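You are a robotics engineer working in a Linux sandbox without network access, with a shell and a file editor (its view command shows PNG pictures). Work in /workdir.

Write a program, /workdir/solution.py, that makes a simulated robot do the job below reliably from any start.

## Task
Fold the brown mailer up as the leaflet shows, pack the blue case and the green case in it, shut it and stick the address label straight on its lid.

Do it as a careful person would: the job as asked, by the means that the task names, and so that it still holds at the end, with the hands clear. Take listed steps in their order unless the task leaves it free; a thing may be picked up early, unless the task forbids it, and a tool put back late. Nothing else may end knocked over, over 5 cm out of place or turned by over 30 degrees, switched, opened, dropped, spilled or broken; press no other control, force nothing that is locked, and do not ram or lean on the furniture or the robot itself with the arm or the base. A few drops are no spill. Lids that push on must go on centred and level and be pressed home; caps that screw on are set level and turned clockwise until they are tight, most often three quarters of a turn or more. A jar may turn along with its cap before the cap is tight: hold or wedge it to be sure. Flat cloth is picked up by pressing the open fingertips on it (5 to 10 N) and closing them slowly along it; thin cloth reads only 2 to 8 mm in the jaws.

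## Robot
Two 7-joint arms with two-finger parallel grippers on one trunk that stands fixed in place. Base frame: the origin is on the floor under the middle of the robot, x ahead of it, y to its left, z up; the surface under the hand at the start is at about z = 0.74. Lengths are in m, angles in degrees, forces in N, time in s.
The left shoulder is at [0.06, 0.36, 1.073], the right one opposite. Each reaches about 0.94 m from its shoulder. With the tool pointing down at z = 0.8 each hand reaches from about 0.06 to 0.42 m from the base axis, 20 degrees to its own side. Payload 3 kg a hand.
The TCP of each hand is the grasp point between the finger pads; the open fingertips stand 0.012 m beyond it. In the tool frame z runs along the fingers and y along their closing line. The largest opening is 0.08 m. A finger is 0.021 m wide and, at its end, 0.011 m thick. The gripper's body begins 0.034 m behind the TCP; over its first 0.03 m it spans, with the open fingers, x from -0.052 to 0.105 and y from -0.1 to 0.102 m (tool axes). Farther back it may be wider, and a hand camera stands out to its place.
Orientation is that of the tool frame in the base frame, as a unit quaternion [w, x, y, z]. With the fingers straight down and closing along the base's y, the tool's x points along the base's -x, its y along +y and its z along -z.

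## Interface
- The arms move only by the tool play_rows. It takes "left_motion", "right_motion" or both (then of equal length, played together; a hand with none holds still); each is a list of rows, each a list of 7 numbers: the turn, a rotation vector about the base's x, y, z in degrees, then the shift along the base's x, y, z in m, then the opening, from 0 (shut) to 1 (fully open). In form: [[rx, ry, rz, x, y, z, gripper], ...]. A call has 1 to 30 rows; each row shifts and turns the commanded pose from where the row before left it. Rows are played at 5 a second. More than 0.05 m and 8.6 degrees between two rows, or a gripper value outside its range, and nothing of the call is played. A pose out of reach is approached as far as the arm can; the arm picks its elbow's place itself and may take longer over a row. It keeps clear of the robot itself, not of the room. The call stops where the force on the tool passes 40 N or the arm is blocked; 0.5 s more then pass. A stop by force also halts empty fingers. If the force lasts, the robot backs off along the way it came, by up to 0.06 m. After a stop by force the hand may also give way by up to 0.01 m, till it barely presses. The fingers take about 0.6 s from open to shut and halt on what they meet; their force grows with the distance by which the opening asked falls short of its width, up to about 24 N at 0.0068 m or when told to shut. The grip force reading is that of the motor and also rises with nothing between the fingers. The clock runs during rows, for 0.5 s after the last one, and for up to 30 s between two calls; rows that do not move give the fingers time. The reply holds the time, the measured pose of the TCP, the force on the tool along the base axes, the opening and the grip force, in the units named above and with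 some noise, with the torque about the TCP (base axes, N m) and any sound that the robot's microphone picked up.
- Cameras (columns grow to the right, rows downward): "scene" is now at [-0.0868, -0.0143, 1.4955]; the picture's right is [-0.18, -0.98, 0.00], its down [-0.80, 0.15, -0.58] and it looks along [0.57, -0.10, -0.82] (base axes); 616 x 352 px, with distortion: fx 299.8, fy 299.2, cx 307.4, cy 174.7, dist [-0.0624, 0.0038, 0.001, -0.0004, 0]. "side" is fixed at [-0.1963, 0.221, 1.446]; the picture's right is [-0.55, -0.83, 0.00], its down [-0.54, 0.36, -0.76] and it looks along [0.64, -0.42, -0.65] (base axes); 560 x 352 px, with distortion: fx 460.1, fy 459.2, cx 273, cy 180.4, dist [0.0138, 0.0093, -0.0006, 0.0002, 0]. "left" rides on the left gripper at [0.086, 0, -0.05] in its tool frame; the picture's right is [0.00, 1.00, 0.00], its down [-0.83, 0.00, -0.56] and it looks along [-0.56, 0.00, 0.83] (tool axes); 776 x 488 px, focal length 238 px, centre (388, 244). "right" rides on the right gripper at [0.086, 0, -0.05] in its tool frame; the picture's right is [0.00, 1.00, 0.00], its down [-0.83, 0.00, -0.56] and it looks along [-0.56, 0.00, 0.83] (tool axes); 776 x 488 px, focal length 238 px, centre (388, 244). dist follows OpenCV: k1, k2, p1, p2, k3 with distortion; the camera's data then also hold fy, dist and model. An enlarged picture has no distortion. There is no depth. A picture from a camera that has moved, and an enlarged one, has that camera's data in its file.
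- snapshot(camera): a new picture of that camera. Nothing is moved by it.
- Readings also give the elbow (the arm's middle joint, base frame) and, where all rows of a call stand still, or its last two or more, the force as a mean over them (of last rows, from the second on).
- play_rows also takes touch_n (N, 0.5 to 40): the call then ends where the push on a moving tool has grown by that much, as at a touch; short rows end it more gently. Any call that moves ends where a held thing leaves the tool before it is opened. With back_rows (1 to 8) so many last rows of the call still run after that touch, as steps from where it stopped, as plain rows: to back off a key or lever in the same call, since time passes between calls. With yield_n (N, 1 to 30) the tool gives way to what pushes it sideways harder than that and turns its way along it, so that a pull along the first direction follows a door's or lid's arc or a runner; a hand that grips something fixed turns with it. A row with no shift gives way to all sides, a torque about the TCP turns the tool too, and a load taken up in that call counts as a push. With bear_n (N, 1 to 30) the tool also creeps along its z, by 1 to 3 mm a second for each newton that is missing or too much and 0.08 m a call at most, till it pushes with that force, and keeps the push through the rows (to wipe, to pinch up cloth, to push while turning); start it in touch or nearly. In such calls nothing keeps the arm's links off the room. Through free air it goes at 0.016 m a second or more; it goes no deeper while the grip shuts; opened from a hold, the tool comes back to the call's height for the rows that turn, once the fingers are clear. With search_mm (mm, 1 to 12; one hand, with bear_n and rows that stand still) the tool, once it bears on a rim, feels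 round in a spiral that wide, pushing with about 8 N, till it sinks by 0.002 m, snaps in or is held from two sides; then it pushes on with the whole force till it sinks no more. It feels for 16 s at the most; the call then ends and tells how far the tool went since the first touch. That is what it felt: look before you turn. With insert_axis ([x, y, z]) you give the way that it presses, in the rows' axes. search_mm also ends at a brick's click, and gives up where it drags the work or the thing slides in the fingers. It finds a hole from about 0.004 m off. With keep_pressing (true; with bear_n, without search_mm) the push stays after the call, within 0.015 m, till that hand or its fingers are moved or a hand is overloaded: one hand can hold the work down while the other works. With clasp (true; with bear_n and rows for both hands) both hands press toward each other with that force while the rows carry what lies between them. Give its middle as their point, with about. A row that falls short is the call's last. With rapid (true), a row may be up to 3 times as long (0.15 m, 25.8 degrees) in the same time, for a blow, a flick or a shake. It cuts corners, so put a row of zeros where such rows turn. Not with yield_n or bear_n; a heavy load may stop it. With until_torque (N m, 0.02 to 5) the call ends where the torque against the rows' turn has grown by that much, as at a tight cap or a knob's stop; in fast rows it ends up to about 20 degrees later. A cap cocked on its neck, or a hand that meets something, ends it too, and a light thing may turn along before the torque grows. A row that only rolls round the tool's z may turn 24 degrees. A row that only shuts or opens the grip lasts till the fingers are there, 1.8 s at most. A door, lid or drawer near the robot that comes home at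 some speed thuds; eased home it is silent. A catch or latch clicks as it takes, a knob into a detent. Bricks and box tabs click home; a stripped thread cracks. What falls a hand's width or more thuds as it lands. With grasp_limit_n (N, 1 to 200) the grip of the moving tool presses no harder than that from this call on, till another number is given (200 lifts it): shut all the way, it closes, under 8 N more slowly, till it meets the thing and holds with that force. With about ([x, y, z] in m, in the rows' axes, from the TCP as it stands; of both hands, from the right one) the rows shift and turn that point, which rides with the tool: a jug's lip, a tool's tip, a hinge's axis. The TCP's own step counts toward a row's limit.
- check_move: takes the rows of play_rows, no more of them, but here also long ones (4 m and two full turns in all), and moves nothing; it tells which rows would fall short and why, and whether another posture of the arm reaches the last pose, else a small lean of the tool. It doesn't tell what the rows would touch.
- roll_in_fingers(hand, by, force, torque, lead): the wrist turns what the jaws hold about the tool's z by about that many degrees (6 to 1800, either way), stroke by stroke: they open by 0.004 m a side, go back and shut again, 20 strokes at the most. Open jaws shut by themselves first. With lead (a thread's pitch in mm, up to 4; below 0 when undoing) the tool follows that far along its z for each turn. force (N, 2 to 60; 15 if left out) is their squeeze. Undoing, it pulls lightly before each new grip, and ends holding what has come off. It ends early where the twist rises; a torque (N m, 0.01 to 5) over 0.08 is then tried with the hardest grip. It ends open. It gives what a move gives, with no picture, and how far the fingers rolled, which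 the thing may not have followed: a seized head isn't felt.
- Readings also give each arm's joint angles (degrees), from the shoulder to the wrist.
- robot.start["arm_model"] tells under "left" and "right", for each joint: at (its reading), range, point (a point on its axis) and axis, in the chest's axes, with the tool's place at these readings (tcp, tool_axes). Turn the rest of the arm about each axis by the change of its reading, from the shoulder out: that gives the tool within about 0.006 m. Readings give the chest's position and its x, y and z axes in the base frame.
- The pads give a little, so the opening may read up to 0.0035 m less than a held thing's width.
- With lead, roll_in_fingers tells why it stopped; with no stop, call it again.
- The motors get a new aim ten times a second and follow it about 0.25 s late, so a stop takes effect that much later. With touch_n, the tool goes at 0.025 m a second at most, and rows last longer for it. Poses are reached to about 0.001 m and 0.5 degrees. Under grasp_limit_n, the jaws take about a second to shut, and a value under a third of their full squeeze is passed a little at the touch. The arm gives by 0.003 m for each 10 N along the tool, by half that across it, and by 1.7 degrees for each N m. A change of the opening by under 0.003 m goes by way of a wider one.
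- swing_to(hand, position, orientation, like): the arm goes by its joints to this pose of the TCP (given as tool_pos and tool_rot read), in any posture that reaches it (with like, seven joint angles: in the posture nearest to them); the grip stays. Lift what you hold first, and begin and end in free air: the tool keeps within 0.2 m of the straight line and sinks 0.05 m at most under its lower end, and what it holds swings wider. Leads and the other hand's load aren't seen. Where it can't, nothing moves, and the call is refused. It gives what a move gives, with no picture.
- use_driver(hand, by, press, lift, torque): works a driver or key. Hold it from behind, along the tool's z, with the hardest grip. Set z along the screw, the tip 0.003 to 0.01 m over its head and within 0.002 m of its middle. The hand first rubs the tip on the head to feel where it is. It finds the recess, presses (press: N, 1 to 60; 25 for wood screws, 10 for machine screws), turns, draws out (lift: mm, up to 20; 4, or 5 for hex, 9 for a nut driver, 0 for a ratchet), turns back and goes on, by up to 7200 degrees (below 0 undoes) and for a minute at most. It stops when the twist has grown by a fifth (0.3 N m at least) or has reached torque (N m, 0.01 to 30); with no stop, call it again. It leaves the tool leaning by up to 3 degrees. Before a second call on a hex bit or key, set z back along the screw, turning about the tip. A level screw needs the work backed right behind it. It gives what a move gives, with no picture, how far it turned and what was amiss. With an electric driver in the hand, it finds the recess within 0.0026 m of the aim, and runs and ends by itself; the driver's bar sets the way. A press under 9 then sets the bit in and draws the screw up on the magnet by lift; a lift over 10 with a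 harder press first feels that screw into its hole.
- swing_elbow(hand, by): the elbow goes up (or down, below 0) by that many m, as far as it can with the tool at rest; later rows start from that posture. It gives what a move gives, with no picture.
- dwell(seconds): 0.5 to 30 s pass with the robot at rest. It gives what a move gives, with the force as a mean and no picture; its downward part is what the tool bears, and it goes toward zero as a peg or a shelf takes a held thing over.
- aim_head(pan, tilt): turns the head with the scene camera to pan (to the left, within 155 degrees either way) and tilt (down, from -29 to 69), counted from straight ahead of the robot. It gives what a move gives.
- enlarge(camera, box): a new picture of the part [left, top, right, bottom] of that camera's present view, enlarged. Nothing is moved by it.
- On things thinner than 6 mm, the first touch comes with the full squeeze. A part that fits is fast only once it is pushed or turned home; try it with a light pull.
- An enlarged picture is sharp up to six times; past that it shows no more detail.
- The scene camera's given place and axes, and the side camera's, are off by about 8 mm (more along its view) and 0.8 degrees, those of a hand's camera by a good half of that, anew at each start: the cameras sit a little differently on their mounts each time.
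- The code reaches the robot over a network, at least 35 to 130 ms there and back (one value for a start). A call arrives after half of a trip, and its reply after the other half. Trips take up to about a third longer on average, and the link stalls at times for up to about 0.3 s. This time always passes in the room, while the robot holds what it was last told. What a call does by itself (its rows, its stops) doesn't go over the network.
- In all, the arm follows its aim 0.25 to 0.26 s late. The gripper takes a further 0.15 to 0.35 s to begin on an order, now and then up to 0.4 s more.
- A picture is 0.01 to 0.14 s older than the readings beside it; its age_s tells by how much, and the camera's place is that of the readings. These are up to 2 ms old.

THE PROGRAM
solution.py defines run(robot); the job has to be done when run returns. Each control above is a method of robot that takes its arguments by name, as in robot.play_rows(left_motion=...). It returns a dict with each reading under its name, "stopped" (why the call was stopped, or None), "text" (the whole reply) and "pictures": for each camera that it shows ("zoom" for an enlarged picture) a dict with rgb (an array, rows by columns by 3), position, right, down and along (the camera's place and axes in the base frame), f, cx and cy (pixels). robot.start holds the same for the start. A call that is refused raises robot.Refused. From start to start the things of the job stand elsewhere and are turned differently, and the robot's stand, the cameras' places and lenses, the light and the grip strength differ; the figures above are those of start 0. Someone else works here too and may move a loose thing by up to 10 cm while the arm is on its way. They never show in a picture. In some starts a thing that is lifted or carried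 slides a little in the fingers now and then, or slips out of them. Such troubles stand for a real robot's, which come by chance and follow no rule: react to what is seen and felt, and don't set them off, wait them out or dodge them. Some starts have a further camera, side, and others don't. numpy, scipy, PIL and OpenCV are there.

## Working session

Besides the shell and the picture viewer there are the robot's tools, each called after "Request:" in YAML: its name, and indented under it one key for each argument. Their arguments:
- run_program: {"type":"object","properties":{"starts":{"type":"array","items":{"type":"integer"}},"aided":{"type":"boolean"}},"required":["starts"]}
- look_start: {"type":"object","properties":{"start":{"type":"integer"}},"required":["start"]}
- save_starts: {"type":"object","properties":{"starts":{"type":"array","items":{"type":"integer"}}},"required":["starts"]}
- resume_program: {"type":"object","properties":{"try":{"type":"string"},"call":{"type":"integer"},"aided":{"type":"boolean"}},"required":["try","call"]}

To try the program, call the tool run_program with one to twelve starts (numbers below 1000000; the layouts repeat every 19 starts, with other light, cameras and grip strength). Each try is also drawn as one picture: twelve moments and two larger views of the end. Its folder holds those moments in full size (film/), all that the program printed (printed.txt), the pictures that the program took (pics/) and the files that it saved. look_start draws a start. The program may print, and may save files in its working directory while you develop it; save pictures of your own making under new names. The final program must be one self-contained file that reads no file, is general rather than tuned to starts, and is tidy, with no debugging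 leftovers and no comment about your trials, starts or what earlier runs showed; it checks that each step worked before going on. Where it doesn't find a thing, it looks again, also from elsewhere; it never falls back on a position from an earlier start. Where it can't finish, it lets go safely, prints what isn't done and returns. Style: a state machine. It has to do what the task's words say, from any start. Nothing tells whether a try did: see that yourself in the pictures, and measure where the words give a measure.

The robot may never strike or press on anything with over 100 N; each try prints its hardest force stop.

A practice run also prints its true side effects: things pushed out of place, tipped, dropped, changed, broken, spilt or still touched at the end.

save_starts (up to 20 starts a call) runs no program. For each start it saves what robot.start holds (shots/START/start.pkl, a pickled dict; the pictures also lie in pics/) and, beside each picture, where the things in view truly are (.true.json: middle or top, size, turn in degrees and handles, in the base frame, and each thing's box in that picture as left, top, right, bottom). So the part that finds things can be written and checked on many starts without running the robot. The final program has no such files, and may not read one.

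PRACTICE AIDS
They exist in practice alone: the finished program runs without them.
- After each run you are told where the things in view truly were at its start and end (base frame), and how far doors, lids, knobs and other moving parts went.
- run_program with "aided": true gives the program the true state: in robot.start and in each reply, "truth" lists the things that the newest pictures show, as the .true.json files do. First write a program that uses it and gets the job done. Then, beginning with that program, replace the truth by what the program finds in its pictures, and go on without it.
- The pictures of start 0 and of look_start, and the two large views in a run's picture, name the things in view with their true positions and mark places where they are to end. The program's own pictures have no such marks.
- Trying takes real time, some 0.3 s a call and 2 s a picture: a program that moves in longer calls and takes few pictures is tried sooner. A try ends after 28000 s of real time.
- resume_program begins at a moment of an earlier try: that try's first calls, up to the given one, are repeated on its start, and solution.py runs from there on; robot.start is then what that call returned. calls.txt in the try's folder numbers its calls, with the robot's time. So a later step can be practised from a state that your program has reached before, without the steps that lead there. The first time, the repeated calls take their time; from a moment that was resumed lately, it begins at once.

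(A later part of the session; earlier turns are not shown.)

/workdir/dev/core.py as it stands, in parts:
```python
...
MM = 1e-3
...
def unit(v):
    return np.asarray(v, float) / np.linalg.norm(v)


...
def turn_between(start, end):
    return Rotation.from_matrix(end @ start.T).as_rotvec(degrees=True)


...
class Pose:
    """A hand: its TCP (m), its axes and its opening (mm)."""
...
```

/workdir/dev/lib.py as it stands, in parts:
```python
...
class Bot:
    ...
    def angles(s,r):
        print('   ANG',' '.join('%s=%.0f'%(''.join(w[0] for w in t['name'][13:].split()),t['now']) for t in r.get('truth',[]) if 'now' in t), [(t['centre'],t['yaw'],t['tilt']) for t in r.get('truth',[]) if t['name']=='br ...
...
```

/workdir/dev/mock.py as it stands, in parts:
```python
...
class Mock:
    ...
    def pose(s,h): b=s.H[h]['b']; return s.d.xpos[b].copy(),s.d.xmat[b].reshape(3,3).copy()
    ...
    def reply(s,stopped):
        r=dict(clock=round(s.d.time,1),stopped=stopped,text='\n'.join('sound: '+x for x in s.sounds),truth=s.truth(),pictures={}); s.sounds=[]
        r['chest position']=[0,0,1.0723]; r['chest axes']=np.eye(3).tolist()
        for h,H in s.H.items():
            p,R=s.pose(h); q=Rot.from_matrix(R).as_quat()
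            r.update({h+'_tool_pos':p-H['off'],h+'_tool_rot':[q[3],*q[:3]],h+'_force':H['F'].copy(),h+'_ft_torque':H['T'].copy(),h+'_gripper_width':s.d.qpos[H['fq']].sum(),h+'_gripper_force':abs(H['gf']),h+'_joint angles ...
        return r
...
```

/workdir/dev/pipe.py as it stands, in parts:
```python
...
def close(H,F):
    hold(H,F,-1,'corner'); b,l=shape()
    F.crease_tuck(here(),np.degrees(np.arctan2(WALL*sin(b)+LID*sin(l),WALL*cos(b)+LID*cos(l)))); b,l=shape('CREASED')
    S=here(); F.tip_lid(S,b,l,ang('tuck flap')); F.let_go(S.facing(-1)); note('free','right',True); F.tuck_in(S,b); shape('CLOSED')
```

```bash
cd /workdir/dev
mkdir -p old; cp core.py kin.py fold.py dbg.py pipe.py t.py old/; mv e[0-9].py e1[0-9].py e2[0-9].py e3[01].py t[0-9].py t1[0-4].py fold_old.py fold_v2.py fold_v3.py kin_v1.py old/; ls; cat stub.py pr.sh; grep -h "^travel" ../runs/05[1-5]*/printed.txt | cut -c1-200 | awk '{print $3,$0}' | sed 's/e\[.*w[0-9.]* q/ q/' | head -50
```

```text
c1.py
clear.py
core.py
dbg.py
e32.py
fold.py
g.py
kin.py
lay.py
lib.py
m.py
mk.sh
mock.py
mont.py
old
ortho.py
p
pipe.py
pr.sh
stub.py
t.py
import pickle,json,runpy,sys,numpy as np,io,contextlib,ast
from scipy.spatial.transform import Rotation as Rot
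class R:
    class Refused(Exception): pass
    def __init__(s,n=8):
        s.start=pickle.load(open(f'/workdir/shots/{n}/start.pkl','rb')); T=s.start['truth']=json.load(open(f'/workdir/shots/{n}/pics/000_scene.true.json'))['things']
        s.start['arm_model']=ast.literal_eval(open('/workdir/runs/002_start4/printed.txt').read().split('\n')[1])
        T+=[dict(name='brown mailer '+k,now=20.) for k in('front wall','tuck flap','left inner wall','right inner wall')]
        s.s=dict(s.start); s.s['text']=''; s.s['stopped']=None; s.n=0
    def play_rows(s,**k):
        s.n+=1; s.s=dict(s.s)
        for h in('left','right'):
            rows=k.get(h+'_motion',[]); assert len(rows)<=30
            for r in rows:
                assert np.linalg.norm(r[:3])<=8.6 and np.linalg.norm(r[3:6])<=0.05 and 0<=r[6]<=1,r
                s.s[h+'_tool_pos']=np.array(s.s[h+'_tool_pos'])+r[3:6]; q=s.s[h+'_tool_rot']
                q=(Rot.from_rotvec(r[:3],degrees=True)*Rot.from_quat([*q[1:],q[0]])).as_quat(); s.s[h+'_tool_rot']=[q[3],*q[:3]]; s.s[h+'_gripper_width']=r[6]*.08
        return s.s
    def enlarge(s,**k): return dict(s.s,pictures={'zoom':s.start['pictures']['scene']})
    def __getattr__(s,n): return lambda **k:s.s
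r=R(); o=io.StringIO()
with contextlib.redirect_stdout(o): runpy.run_path('/workdir/solution.py')['run'](r)
print('stub ok',r.n,[l[:100] for l in o.getvalue().split('\n') if 'TROUBLE' in l])
#!/bin/bash
d=$(ls -d /workdir/runs/${1:-*}* | tail -1); grep -v '^travel' $d/printed.txt | cut -c1-${2:-215}
l travel   t=236 l p[-182.7  -19.6  122.5]  q[ 13  11  21 142  -2  25  33] elbow[ 19.  30. 137.] 
l travel   t=307 l p[-127.9    0.7  141.8]  q[ -4  22  28 135  96  55  25] elbow[ 25.  33. 134.] 
r travel   t=320 r p[181.  -19.5 121.5]  q[-10  -3  21 161  13  22   4] elbow[ 12. -34. 139.] 
r travel   t=342 r p[183.  -20.3 122.3]  q[-14  -3  24 161  14  22   2] elbow[ 12. -34. 139.] 
l travel   t=412 l p[-114.8  -14.6  141.6]  q[  1  22  28 136 110  50  24] elbow[ 24.  32. 134.] 
r travel   t=428 r p[ 29.5 108.5 251.6]  q[  -7   36   28   84    4  105 -152] elbow[ 31. -35. 129.] 
l travel   t=434 l p[-113.5  -13.5  142.4]  q[  0  22  27 136  97  55  28] elbow[ 24.  32. 134.] 
r travel   t=450 r p[162.8 131.7 181.9]  q[-31   8  18 144  80  66  30] elbow[ 18. -40. 137.] 
r travel   t=477 r p[114.4 -14.2 141.8]  q[ 60  -8 -56 174 125  58  10] elbow[ 12. -40. 139.] 
l travel   t=490 l p[-161.1  129.3  182.3]  q[-3 42 28 97 55 66 52] elbow[ 33.  34. 126.] 
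l travel   t=518 l p[-254.   194.6  241.8]  q[  3  29  25  94 -14  60 -79] elbow[ 28.  32. 131.] 
l travel   t=543 l p[-252.7  203.8  242. ]  q[  3  29  25  94 -14  60 -78] elbow[ 28.  31. 131.] 
l travel   t=572 l p[-117.4  -34.2  141.5]  q[ -3  22  28 140  89  63  22] elbow[ 25.  33. 134.] 
l travel   t=304 l p[-149.1   85.7  143.7]  q[ -7  30  28 122  83  51  34] elbow[ 28.  35. 131.] 
l travel   t=329 l p[-114.1  -15.   142.6]  q[ -3  24  29 132  99  52  21] elbow[ 26.  33. 133.] 
r travel   t=345 r p[181.9 -21.4 121.4]  q[-10  -4  23 162  14  21  12] elbow[ 12. -34. 139.] 
r travel   t=367 r p[181.9 -19.5 122.4]  q[ -6  -4  19 163  14  20  13] elbow[ 12. -34. 140.] 
r travel   t=390 r p[182.4 -20.9 121.6]  q[-15  -5  28 163  16  21  12] elbow[ 11. -34. 140.] 
r travel   t=301 r p[144.7  -0.7 121.5]  q[ -15    3   26  152   61   32 -131] elbow[ 16. -35. 138.] 
l travel   t=315 l p[-147.2  115.4  140.7]  q[ -8  34  30 116  78  50  38] elbow[ 30.  35. 130.] 
l travel   t=338 l p[-114.6  -14.4  141.4]  q[ -2  24  28 134 101  52  20] elbow[ 26.  33. 133.] 
r travel   t=352 r p[174.8 -20.2 123. ]  q[-12  -3  25 160  13  21  10] elbow[ 13. -34. 140.] 
r travel   t=372 r p[175.7 -19.3 121.5]  q[-13  -3  26 160  13  21  10] elbow[ 13. -34. 139.] 
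r travel   t=398 r p[174.6 -19.9 121.2]  q[-11  -2  24 160  13  21  10] elbow[ 13. -34. 139.] 
r travel   t=302 r p[144.3  -1.1 251.2]  q[ -15  -19   22  152   49   52 -114] elbow[  4. -32. 140.] 
l travel   t=316 l p[-148.5  114.9  252. ]  q[ -6  19  26 119  78  57  49] elbow[ 24.  34. 135.] 
l travel   t=340 l p[-115.4  -13.4  251.3]  q[ -4   0  34 144 108  53  34] elbow[ 13.  32. 139.] 
r travel   t=355 r p[176.9   0.3 251.2]  q[-16 -22  26 153  18  48   1] elbow[  2. -31. 139.] 
r travel   t=383 r p[178.   -0.2 252.7]  q[-14 -22  23 153  16  48   2] elbow[  2. -32. 140.] 
r travel   t=410 r p[178.3   0.3 252.8]  q[-15 -22  25 152  17  48   2] elbow[  2. -31. 139.] 
r travel   t=470 r p[162.9 130.3 252.4]  q[-31  12  21 128  68  73  43] elbow[ 19. -40. 137.] 
r travel   t=497 r p[114.  -14.7 251.9]  q[-18 -23  18 167  98  68  34] elbow[  2. -32. 139.] 
l travel   t=511 l p[-161.5  129.5  253.5]  q[ -6  28  27 107  66  62  54] elbow[ 28.  35. 132.] 
l travel   t=534 l p[-270.8  149.   252.5]  q[  3  29  25  93 -13  61 -79] elbow[ 28.  32. 131.] 
l travel   t=560 l p[-417.2  165.5  252.4]  q[ -7  31  23  89 -13  62 -81] elbow[ 29.  36. 130.] 
l travel   t=593 l p[-118.3  -34.6  251. ]  q[ -2  12  26 132  82  69  40] elbow[ 20.  33. 137.] 
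r travel   t=609 r p[ 36.4 117.7 251.5]  q[-10   2  28 129  -1  49 -54] elbow[ 15. -34. 139.] 
```

```bash
cd /workdir/dev; cat > kin.py <<'E'


class Arm:
    """Kinematics of one arm, used to choose postures with the elbow up, off the joints' limits and off the wall."""

    EASY = np.radians([0, 0, 25, 110, 0, 70, -45])
    WALL_MARGIN = 0.06

    def __init__(self, hand, model, reply):
        self.wall = -np.inf
        chest, axes = np.array(reply["chest position"]), np.array(reply["chest axes"]).T
        self.at = np.radians(model["at"])
        self.low, self.high = np.radians(model["range"]).T
        self.points = chest + np.array(model["point"]) @ axes.T
        self.axes = np.array([unit(axes @ axis) for axis in model["axis"]])
        self.tcp = chest + axes @ model["tcp"]
        self.tool = Rotation.from_matrix(axes @ np.array(model["tool_axes"]).T).as_matrix()
        self.cover(1 if hand == "right" else -1)

    def cover(self, side):
        """Covers the arm with balls; each is moved by the joints before its link."""
        points, axes = self.points, self.axes
        wrist = points[5] - axes[5] * ((points[5] - points[4]) @ axes[5])
        forearm = axes[4] * np.sign(axes[4] @ (wrist - points[3]))
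        bulge = axes[5] * side

        def tool(*at):
            return self.tcp + self.tool @ at

        rods = [(2, points[1], points[2], 0.06), (3, points[3] - 0.06 * axes[3], points[3] + 0.06 * axes[3], 0.06),
                (4, wrist - 0.33 * forearm, wrist - 0.2 * forearm, 0.06), (5, wrist - 0.2 * forearm + 0.07 * bulge, wrist + 0.085 * bulge, 0.045),
                (5, wrist + 0.06 * bulge, wrist, 0.052), (6, wrist, tool(0, 0, -0.21), 0.052), (7, tool(0, 0, -0.25), tool(0, 0, -0.13), 0.045),
                (7, tool(0, -0.078, -0.07), tool(0, 0.078, -0.07), 0.035), (7, tool(-0.038, 0, -0.065), tool(0.095, 0, -0.067), 0.02)]
        self.links = np.repeat([link for link, *_ in rods], 7)
        self.centres = np.vstack([np.linspace(a, b, 7) for _, a, b, _ in rods])
        self.radii = np.repeat([radius for *_, radius in rods], 7)

    def chain(self, q):
        """The tool's pose, the balls' centres, and the joints' points and axes at these angles."""
        turns, shifts = [np.eye(3)], [np.zeros(3)]
        for point, step in zip(self.points, Rotation.from_rotvec(self.axes * (q - self.at)[:, None]).as_matrix()):
            shifts.append(shifts[-1] + turns[-1] @ (point - step @ point))
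            turns.append(turns[-1] @ step)
        turns, shifts = np.array(turns), np.array(shifts)
        return (Pose(turns[7] @ self.tcp + shifts[7], turns[7] @ self.tool, 0),
                np.einsum("nij,nj->ni", turns[self.links], self.centres) + shifts[self.links],
                np.einsum("nij,nj->ni", turns[:7], self.points) + shifts[:7], np.einsum("nij,nj->ni", turns[:7], self.axes))

    def balls(self, q):
        return self.chain(q)[1]

    def solve(self, pose, seed):
        """Returns (cost, joint angles) of a comfortable posture near `seed`; the cost is infinite out of reach."""
        weights = np.diag([0.15, 0.1, 0.6, 0, 0.25, 0.1, 0.15])
        margin = np.radians(25)
        moved = (np.arange(7) < self.links[:, None]) & (self.links[:, None] < 7)

        def walled(balls):
            return np.maximum(0, self.wall + self.WALL_MARGIN + self.radii - balls[:, 1]) * (self.links < 7)

        def residuals(q):
            tool, balls, _, _ = self.chain(q)
            crowded = np.maximum(0, margin - np.minimum(q - self.low, self.high - q))
            return np.r_[(tool.p - pose.p) * 300, np.radians(turn_between(pose.R, tool.R)) * 60, weights @ (q - self.EASY), 3 * crowded, 15 * walled(balls)]

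        def slopes(q):
            tool, balls, points, axes = self.chain(q)
            crowded = 1.0 * (self.high - q < margin) - 1.0 * (q - self.low < margin)
            sideways = np.cross(axes, balls[:, None] - points)[..., 1] * moved * (walled(balls) > 0)[:, None]
            return np.vstack([np.cross(axes, tool.p - points).T * 300, axes.T * 60, weights, 3 * np.diag(crowded), -15 * sideways])

        fit = least_squares(residuals, np.clip(seed, self.low + 0.02, self.high - 0.02), slopes,
                            bounds=(self.low + 0.01, self.high - 0.01), max_nfev=60, ftol=1e-4)
        return (fit.cost if np.linalg.norm(fit.fun[:6]) < 0.5 else np.inf), fit.x

    def postures(self, pose):
        """The postures that reach the pose, as (cost, joint angles), the best first."""
        seeds = (np.radians([20, 20, 0, 110, twist, 55, roll]) for twist, roll in ((0, -140), (0, -45), (0, 60), (110, -45)))
        return sorted((found for found in (self.solve(pose, seed) for seed in seeds) if found[0] < np.inf), key=lambda found: found[0])

    def follow(self, q, pose):
        """The joint angles after going straight to the pose with the least motion, or None if that fails."""
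        for _ in range(60):
            tool, _, points, axes = self.chain(q)
            error = np.r_[pose.p - tool.p, np.radians(turn_between(tool.R, pose.R)) / 4]
            size = np.linalg.norm(error)
            if size < MM:
                return q
            slopes = np.vstack([np.cross(axes, tool.p - points).T, axes.T / 4])
            q = np.clip(q + np.linalg.pinv(slopes) @ error * min(1, 0.02 / size), self.low + 0.05, self.high - 0.05)
        return None

    def wall_gap(self, q):
        return ((self.balls(q)[:, 1] - self.radii).min() - self.wall) / MM

    def gap(self, q, other, other_q):
        """The least distance to the other arm, in mm."""
        return (np.linalg.norm(self.balls(q)[:, None] - other.balls(other_q), axis=2) - self.radii[:, None] - other.radii).min() / MM
E
grep -h "^travel" ../runs/057_start12/printed.txt | cut -c1-200
cat > /tmp/a.py <<'E'
exec(open('/workdir/dev/core.py').read()+open('/workdir/dev/kin.py').read())
import ast,time
model=ast.literal_eval(open('/workdir/runs/002_start4/printed.txt').read().split('\n')[1])
arm=Arm('right',model['right'],{'chest position':[0,0,1.0723],'chest axes':np.eye(3)})
Q=[np.radians([float(x) for x in re.search(r'q\[(.*?)\]',l)[1].split()]) for l in open('/workdir/runs/057_start12/printed.txt') if l.startswith('travel')]
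np.set_printoptions(precision=0,suppress=True)
q=Q[0]
for g in Q[1:]:
    q=arm.follow(q,arm.chain(g)[0]); print(np.degrees(q),np.degrees(g)); q=g
arm.wall=-.513; t=time.time(); print([(round(c,2),np.degrees(q),round(arm.wall_gap(q))) for c,q in arm.postures(arm.chain(Q[1])[0])],time.time()-t)
E
python /tmp/a.py
```

```text
travel   t=5 r p[  96.8 -195.3  137.8] e[0.2 1.1 0. ] F[ 0.5 -0.7  0.8] T[-3.6  0.2  1. ] w60.3 q[ -4  20   8 145  21 -21  45] elbow[ 24. -36. 134.] 
travel   t=6 r p[ 111.8 -255.4  113.6] e[1.1 0.1 1.4] F[ 0.5  0.9 -0.2] T[-0.7 -2.7 -4. ] w60.3 q[-20  23  14 147   7 -25  48] elbow[ 25. -41. 133.] 
travel   t=21 r p[-18.7  22.4 150. ] e[ 0.8 -1.1  1.2] F[-0.2  0.3  0.1] T[1.2 1.9 1. ] w0.3 q[ 99  65 -71 122  52  30  98] elbow[  9.  -5. 118.] 
[-20.  23.  14. 147.   7. -25.  48.] [-20.  23.  14. 147.   7. -25.  48.]AttributeError: 'NoneType' object has no attribute 'degrees'

The above exception was the direct cause of the following exception:

Traceback (most recent call last):
  File "/tmp/a.py", line 9, in <module>
    q=arm.follow(q,arm.chain(g)[0]); print(np.degrees(q),np.degrees(g)); q=g
                                           ~~~~~~~~~~^^^
TypeError: loop of ufunc does not support argument 0 of type NoneType which has no callable degrees method
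```

```bash
cd /workdir; for r in 047 048 049 051 052 053 054 055; do echo == $r; grep -h -A1 -E "ASIDE|STRAIGHT|GAP|Refused|TROUBLE|meet" runs/$r*/printed.txt | cut -c1-170; done | head -70; grep -v "^travel" runs/048*/printed.txt | cut -c1-200 | head -90
```

```text
== 047
ASIDE right 1
RETRY the right hand was stopped: out of reach
TROUBLE the right hand was stopped: out of reach ['right hand out of reach, approached as far as the arm can: row 1 (row 1: the arm would meet the other arm; short by 0.0
trouble  t=118 l p[-59.1  54.8  18.4] e[0. 0. 0.] F[-2.4 -6.1 25.3] T[-22.   11.1   8. ] w63.8 
== 048
STRAIGHT right 0
travel   t=162 r p[ 164.9 -112.2  140.6] e[-0.6 -0.1 -1.4] F[ 1.5 -0.7  0.1] T[ 1.1  1.9 -1. ] w46.1 q[-35   5  19 158  64  72  18] elbow[ 16. -40. 138.] 
--
TROUBLE RAISE failed ["left joints allow a turn about the tool's z of: [290.0, -120.0]"]
trouble  t=324 l p[-155.3  -17.9   85.7] e[ 0.1  2.1 -0. ] F[ 0.4  0.6 -0.5] T[-2.9  1.2  4. ] w60.2 
== 049
TROUBLE ROLL failed ["right joints allow a turn about the tool's z of: [140.0, -280.0]", 'stops so far: 2, the hardest at 40 N']
trouble  t=363 l p[-99.8  -2.4  70.8] e[-0.3  0.2 -0.1] F[-0.3 -0.5  3.2] T[-8.9 -1.7  2. ] w54.0 ['heard: click']
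== 051
== 052
GAP now 63.58696583676029
PROBE every row is in reach
--
TROUBLE the right hand was stopped: stopped in row 2 (right hand): the arm was blocked (forearm on something outside); the commanded pose is now the measured one ["right 
trouble  t=586 l p[-79.4 -33.1  71.9] e[0. 0. 0.] F[ 0.3 -0.4  2.7] T[-2.2 -3.7 -3. ] w0.0 
== 053
TROUBLE RAISE failed ["right joints allow a turn about the tool's z of: [100.0, -280.0]", 'stops so far: 1, the hardest at 40 N']
trouble  t=409 l p[-78.8  -7.4  71.4] e[0.3 2.7 6.7] F[-1.6  2.3 23.2] T[19.9 -1.5 14. ] w46.4 
== 054
TROUBLE RAISE failed ["right joints allow a turn about the tool's z of: [100.0, -280.0]", 'stops so far: 1, the hardest at 40 N']
trouble  t=423 l p[-76.2  -8.9  71.1] e[0.7 0.1 6.9] F[-1.8 -1.6 24.1] T[-16.2   6.6  -1. ] w45.8 
== 055
dragged  t=19 r p[ -4.3 -25.6  15.1] e[-1.9  0.7  2.3] F[-0.6  2.3  7.8] T[ 3.9  5.1 -1. ] w0.0 
DRAG 8 3 hand [-82.8  24.3   0. ] 0 card [-60.9  23.5   0. ] 1.0149195350390698 t 19.8
dragged  t=35 l p[-90.5  -7.7  15.5] e[-0.   0.9  2.6] F[-2.2  3.1  8.5] T[3.7 1.9 4. ] w0.0 
dragged  t=35 r p[104.4  67.1  14.4] e[-0.5 -1.5  1.9] F[ 0.9 -2.2  6.4] T[-3.1  0.3  3. ] w0.0 
DRAG 8 3 hand [-1.7 -7.   0. ] 17.24359856136679 card [-2.2 -6.6  0. ] 14.203079458905563 t 35.7
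hold     t=50 l p[-75.9  49.7  17.8] e[ 0.1 -0.3  8. ] F[-3.1 -6.  26.7] T[-15.7  12.4   7. ] w75.0 
met      t=65 r p[ 59.2 -73.8  11.4] e[-0.8 -2.2 -0.4] F[ 2.9 -7.4  6.6] T[ 8.  -1.2  0. ] w59.8 
lifted   t=67 r p[ 60.8 -69.5  26.6] e[ 0.8 -1.8 -1.2] F[ 1.4 -6.  -0.7] T[-3.  -0.9  8. ] w60.7  | lbe=3 fw=6 low=3 llw=2 @[1. 3. 6.] 1 3
86       t=72 r p[ 59.3 -18.3  65.7] e[-0.7 -0.9 -1. ] F[-0.9 -3.6  1.1] T[-2.9  6.1  4. ] w60.3  | lbe=2 fw=79 llw=1 lfe=1 @[2. 8. 2.] 3 0
RAISE    t=73 r p[ 60.3 -51.9  81. ] e[ 0.3  0.8 -1.5] F[-1.3  0.4  0. ] T[-2. -1.  0.] w59.8  | lbe=2 fw=38 llw=1 lfe=1 @[2. 8. 2.] 3 0
hold     t=86 l p[-144.8   -0.4   17.9] e[-0.8 -0.4  7.1] F[ 0.1 -1.6 23.7] T[-16.6   7.1   3. ] w63.6 
met      t=102 r p[  9.1 214.6  13.2] e[1.1 1.5 0.2] F[0.  5.  2.9] T[19.8 -3.3 -1. ] w60.4 
lifted   t=105 r p[ 10.  210.4  27. ] e[ 2.   2.4 -0. ] F[3.8 7.9 0.4] T[  9.8  -3.7 -16. ] w60.8  | lid=2 lfe=1 lbe=1 llw=1 bw=2 fw=38 @[-0. -2.  2.] -1 0
86       t=108 r p[  8.  165.2  60.8] e[ 0.  -0.4  0.1] F[-0.3  3.6  2.3] T[ 8.2  2.5 -4. ] w60.4  | liw=1 tuck=79 lfe=1 lbe=1 llw=1 @[-1. -7.  2.] -2 0
RAISE    t=110 r p[ 10.2 195.8  78.2] e[ 2.2 -1.4  0.4] F[ 0.1 -0.3  0.2] T[1.1 0.9 2. ] w60.0  | liw=1 tuck=38 lfe=1 lbe=1 llw=1 fw=38 @[-0. -6.  2.] -2 0
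pad      t=116 r p[  9.2 210.8  17.2] e[-0.9  0.8 -0.1] F[0.5 0.1 0.5] T[1.1 3.  1. ] w60.0 
60       t=119 r p[  9.7 186.3  38. ] e[-0.4  0.7 -1.3] F[1.2 2.8 2.3] T[3.  0.9 0. ] w60.0 
pinch    t=123 r p[  9.4 189.9  43.3] e[-0.7 -1.3  1.2] F[0.6 2.1 2.5] T[ 3.7 -9.1 15. ] w2.4  | tuck=90 liw=1 lfe=1 lbe=1 llw=1 @[0. 0. 2.] 0 0
90       t=127 r p[ 10.1  42.2 189.1] e[-0.  -1.8  1.9] F[2.6 0.9 3.3] T[13.  -0.5  2. ] w2.4 
over     t=131 r p[ 10.6 -96.4  96.7] e[0.6 0.7 1.8] F[0.3 5.4 2.1] T[ 33.4   9.8 -14. ] w2.4 
BACK     t=137 r p[ 11.2  59.2 229.9] e[ 1.1 -0.4 -0.5] F[-0.4  0.7 -0.9] T[-2.   0.1  3. ] w40.2  | liw=1 tuck=-8 lbe=-1 lfe=1 lid=12 bw=72 fw=38 @[0. 1. 2.] 0 0
90       t=148 r p[ 34.2 -60.   55.5] e[ 2.2 -2.3  0.1] F[ 0.  -2.8 -1. ] T[-4.  -0.9  7. ] w10.3 
over     t=150 r p[ 31.7 -23.7  38.5] e[-0.3 -0.1  3.7] F[-0.1 -4.3  9.3] T[ 7.1  1.8 -2. ] w10.0 
15N      t=152 r p[ 33.1 -22.9  37.8] e[1.1 0.7 3.7] F[ 0.1 -0.4 12.4] T[13.1  1.5  1. ] w10.1 
26N      t=154 r p[ 32.3 -21.   34.3] e[0.3 2.6 6.7] F[ 2.3  1.7 22.4] T[29.2  6.  -3. ] w10.1  | fw=147 liw=1 lfe=-21 rfe=-21 lbe=-1 bw=72 rbe=-1 @[0. 4. 1.] 1 0
FRONT    t=156 r p[ 32.6 -72.8  73.9] e[ 0.6 -0.5 -4. ] F[-0.  -0.2 -0.1] T[-2.9  3.1  2. ] w10.1  | liw=1 fw=82 lfe=-7 lbe=-1 rfe=-7 bw=72 lid=11 @[0. 3. 2.] 1 0
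STRAIGHT right 0
swept    t=168 r p[ 90.5 -53.9  43.2] e[14.4  3.2  2.5] F[26.9 -2.3  8.3] T[ 35.1  19.2 -83. ] w45.7 
squeezed t=171 r p[ 76.  -48.8  40.7] e[-0.  -0.2  0. ] F[0.1 0.6 0. ] T[ 7.2  3.6 -2. ] w5.2 
EAR      t=174 r p[159.1 -39.   65.3] e[-1.7  0.6 -0.8] F[ 0.6 -0.1 -0.3] T[ 0.9 -1.1  3. ] w52.0  | liw=1 lfe=-7 lbe=-1 rfe=90 rbe=-1 @[-5.  0.  2.] -0 0
swept    t=180 r p[76.8 58.  41.8] e[0.8 0.9 1.1] F[ 2.1 -0.2  0.9] T[ 0.2  4.  11. ] w45.9 
squeezed t=183 r p[76.5 49.4 40.9] e[0.5 0.8 0.2] F[3.1 0.8 1. ] T[-1.7  6.1  1. ] w9.3 
EAR      t=186 r p[160.1  40.6  67.1] e[-0.8  1.   1. ] F[ 0.3 -0.1 -0.9] T[0. 0. 1.] w51.7  | liw=1 lfe=-7 riw=1 rlw=2 rbe=89 rfe=90 @[-1.  1.  2.] 0 0
hold     t=202 r p[144.8  -0.3  17.3] e[ 0.8 -0.3  7.7] F[-2.  -5.6 25.8] T[-3.4 -7.8 -7. ] w63.9 
swept    t=214 l p[-77.  -57.1  41.7] e[-0.9 -0.   1. ] F[-0.4 -0.6  0.3] T[ 3.8 -4.2  5. ] w45.4 
squeezed t=217 l p[-76.9 -49.8  40.6] e[-0.8 -1.2 -0.1] F[-2.2 -0.4  1. ] T[0.1 1.  2. ] w9.4 
EAR      t=220 l p[-161.3  -39.4   66.7] e[-0.4  0.2  0.6] F[-0.4 -0.4 -1.3] T[-2.1 -0.9  1. ] w52.6  | riw=2 rfe=90 liw=1 rbe=89 lfe=91 lbe=-1 rlw=1 @[-0. -1.  2.] 1 0
swept    t=226 l p[-76.1  55.9  40.7] e[-0.1 -1.2  0. ] F[-2.   0.6  0.8] T[-2.3 -4.9 -3. ] w46.6 
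squeezed t=229 l p[-77.2  47.4  41.5] e[-1.1 -1.2  0.8] F[-2.   1.2  0. ] T[-2.4 -5.9 -2. ] w9.5 
EAR      t=232 l p[-160.2   37.8   65.3] e[ 0.6 -1.8 -0.8] F[-0.3  0.1  0.6] T[-1.1 -0.9  3. ] w52.0  | riw=2 liw=1 rfe=90 rbe=89 llw=2 lbe=86 lfe=91 @[0. 1. 2.] -1 0
met      t=249 l p[-176.1  -20.4   15.1] e[-1.8 -0.4  1.7] F[-6.  -1.2  6. ] T[-6.  17.4  3. ] w60.8 
lifted   t=251 l p[-173.1  -20.1   28.7] e[-1.8 -0.1 -1.2] F[-6.1  0.2 -0.5] T[-4.7  5.3 -1. ] w60.8  | riw=2 row=4 low=-2 rfe=90 rbe=89 lfe=99 lbe=86 rlw=1 @[0. 0. 8.] -0 4
86       t=255 l p[-118.2  -18.8   70.4] e[0.2 1.2 0.2] F[-2.2 -0.5  0.9] T[-2.8  4.2  1. ] w60.2  | liw=-72 riw=1 lwt=-14 low=80 lfe=91 rfe=90 rbe=89 lbe=86 llw=1 @[3. 1. 2.] -0 0
RAISE    t=257 l p[-154.8  -19.9   85.2] e[-0.3  0.1 -0.5] F[ 0.1 -0.5 -0.1] T[-4.   0.2  1. ] w60.3  | riw=1 liw=-33 lwt=-2 rfe=90 rbe=89 low=37 lfe=91 lbe=86 llw=1 @[3. 1. 2.] -0 0
met      t=271 l p[-176.4  -20.1   14.8] e[-1.1 -0.1  2.1] F[-3.7  0.5  4.2] T[ 0.3  6.  -1. ] w60.6 
lifted   t=273 l p[-171.6  -21.1   28. ] e[-1.7 -1.1 -1.2] F[-5.8 -0.4  1. ] T[-0.9  1.1 -2. ] w60.4  | liw=-20 riw=1 low=16 rfe=90 rbe=89 lfe=91 lbe=86 rlw=1 @[0. 0. 2.] -0 0
86       t=278 l p[-119.9  -21.2   70.5] e[-0.6 -1.2  0.9] F[-2.2 -0.4  0.4] T[-0.7  6.   4. ] w60.2  | liw=-79 lwt=-12 riw=1 low=82 lfe=91 rfe=90 rbe=89 lbe=86 llw=1 @[0. 0. 2.] -0 0
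RAISE    t=279 l p[-156.5  -20.4   85. ] e[-1.  -0.4 -0. ] F[-0.3  0.1  0.3] T[-4.   0.2 -2. ] w60.3  | riw=1 liw=-37 lwt=-2 rfe=90 rbe=89 low=38 lfe=91 lbe=86 llw=1 @[0. 0. 2.] -0 0
met      t=293 l p[-175.4  -20.6   13.9] e[-1.2 -0.6 -0.6] F[-3.9 -1.   5. ] T[-1.9  1.1 -6. ] w60.6 
lifted   t=296 l p[-171.2  -22.1   29.4] e[-1.7 -2.1 -1.7] F[-5.5  1.5  1.5] T[-1.   0.1  1. ] w60.9  | liw=-20 riw=1 low=16 rbe=89 rfe=90 lfe=91 lbe=86 rlw=1 @[0. 0. 2.] -0 0
86       t=300 l p[-119.1  -19.7   71. ] e[-0.9  0.3 -0.4] F[-1.9 -0.8  0.6] T[-1.4 11.1  3. ] w60.4  | liw=-79 riw=1 lwt=-11 low=83 lfe=91 rbe=89 rfe=90 lbe=86 llw=1 @[0. 0. 2.] -0 0
RAISE    t=301 l p[-156.5  -20.5   84.6] e[-2.1 -0.5 -2.3] F[ 0.3 -1.2 -0.8] T[ 3.8 -3.2 -1. ] w60.0  | riw=1 liw=-38 lwt=-3 rbe=89 rfe=90 low=38 lfe=91 lbe=86 llw=1 @[-1.  0.  2.] -0 0
met      t=316 l p[-176.2  -19.5   14.4] e[-1.   0.5  1. ] F[-3.4 -1.   4.1] T[ 0.2  4.  -3. ] w60.3 
lifted   t=319 l p[-171.   -21.1   30.7] e[-0.8 -1.1  0.8] F[-2.7 -1.3  1. ] T[ 5.2  2.7 -1. ] w60.7  | liw=-19 riw=1 low=16 rbe=89 rfe=90 lfe=91 lbe=86 rlw=1 @[0. 0. 2.] -0 0
86       t=323 l p[-120.   -20.    69.4] e[-0.9  0.  -0.9] F[-1.6 -0.2  1.2] T[ 2.3  5.9 -3. ] w60.3  | liw=-79 lwt=-11 riw=1 low=81 lfe=91 rbe=89 rfe=90 lbe=86 llw=1 @[0. 0. 2.] -0 0
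RAISE    t=324 l p[-155.3  -17.9   85.7] e[ 0.1  2.1 -0. ] F[ 0.4  0.6 -0.5] T[-2.9  1.2  4. ] w60.2  | riw=1 liw=-36 lwt=-2 rbe=89 rfe=90 low=37 lfe=91 lbe=86 llw=1 @[0. 1. 2.] -0 0
TROUBLE RAISE failed ["left joints allow a turn about the tool's z of: [290.0, -120.0]"]
trouble  t=324 l p[-155.3  -17.9   85.7] e[ 0.1  2.1 -0. ] F[ 0.4  0.6 -0.5] T[-2.9  1.2  4. ] w60.2 
trouble  t=324 r p[145.6   1.7  17.4] e[3.7 3.2 7.8] F[ 4.7  0.5 22.2] T[-19.6 -11.  -14. ] w63.9  | riw=1 liw=-36 lwt=-2 rbe=89 rfe=90 low=37 lfe=91 lbe=86 llw=1 @[0. 1. 2.] -0 0
```

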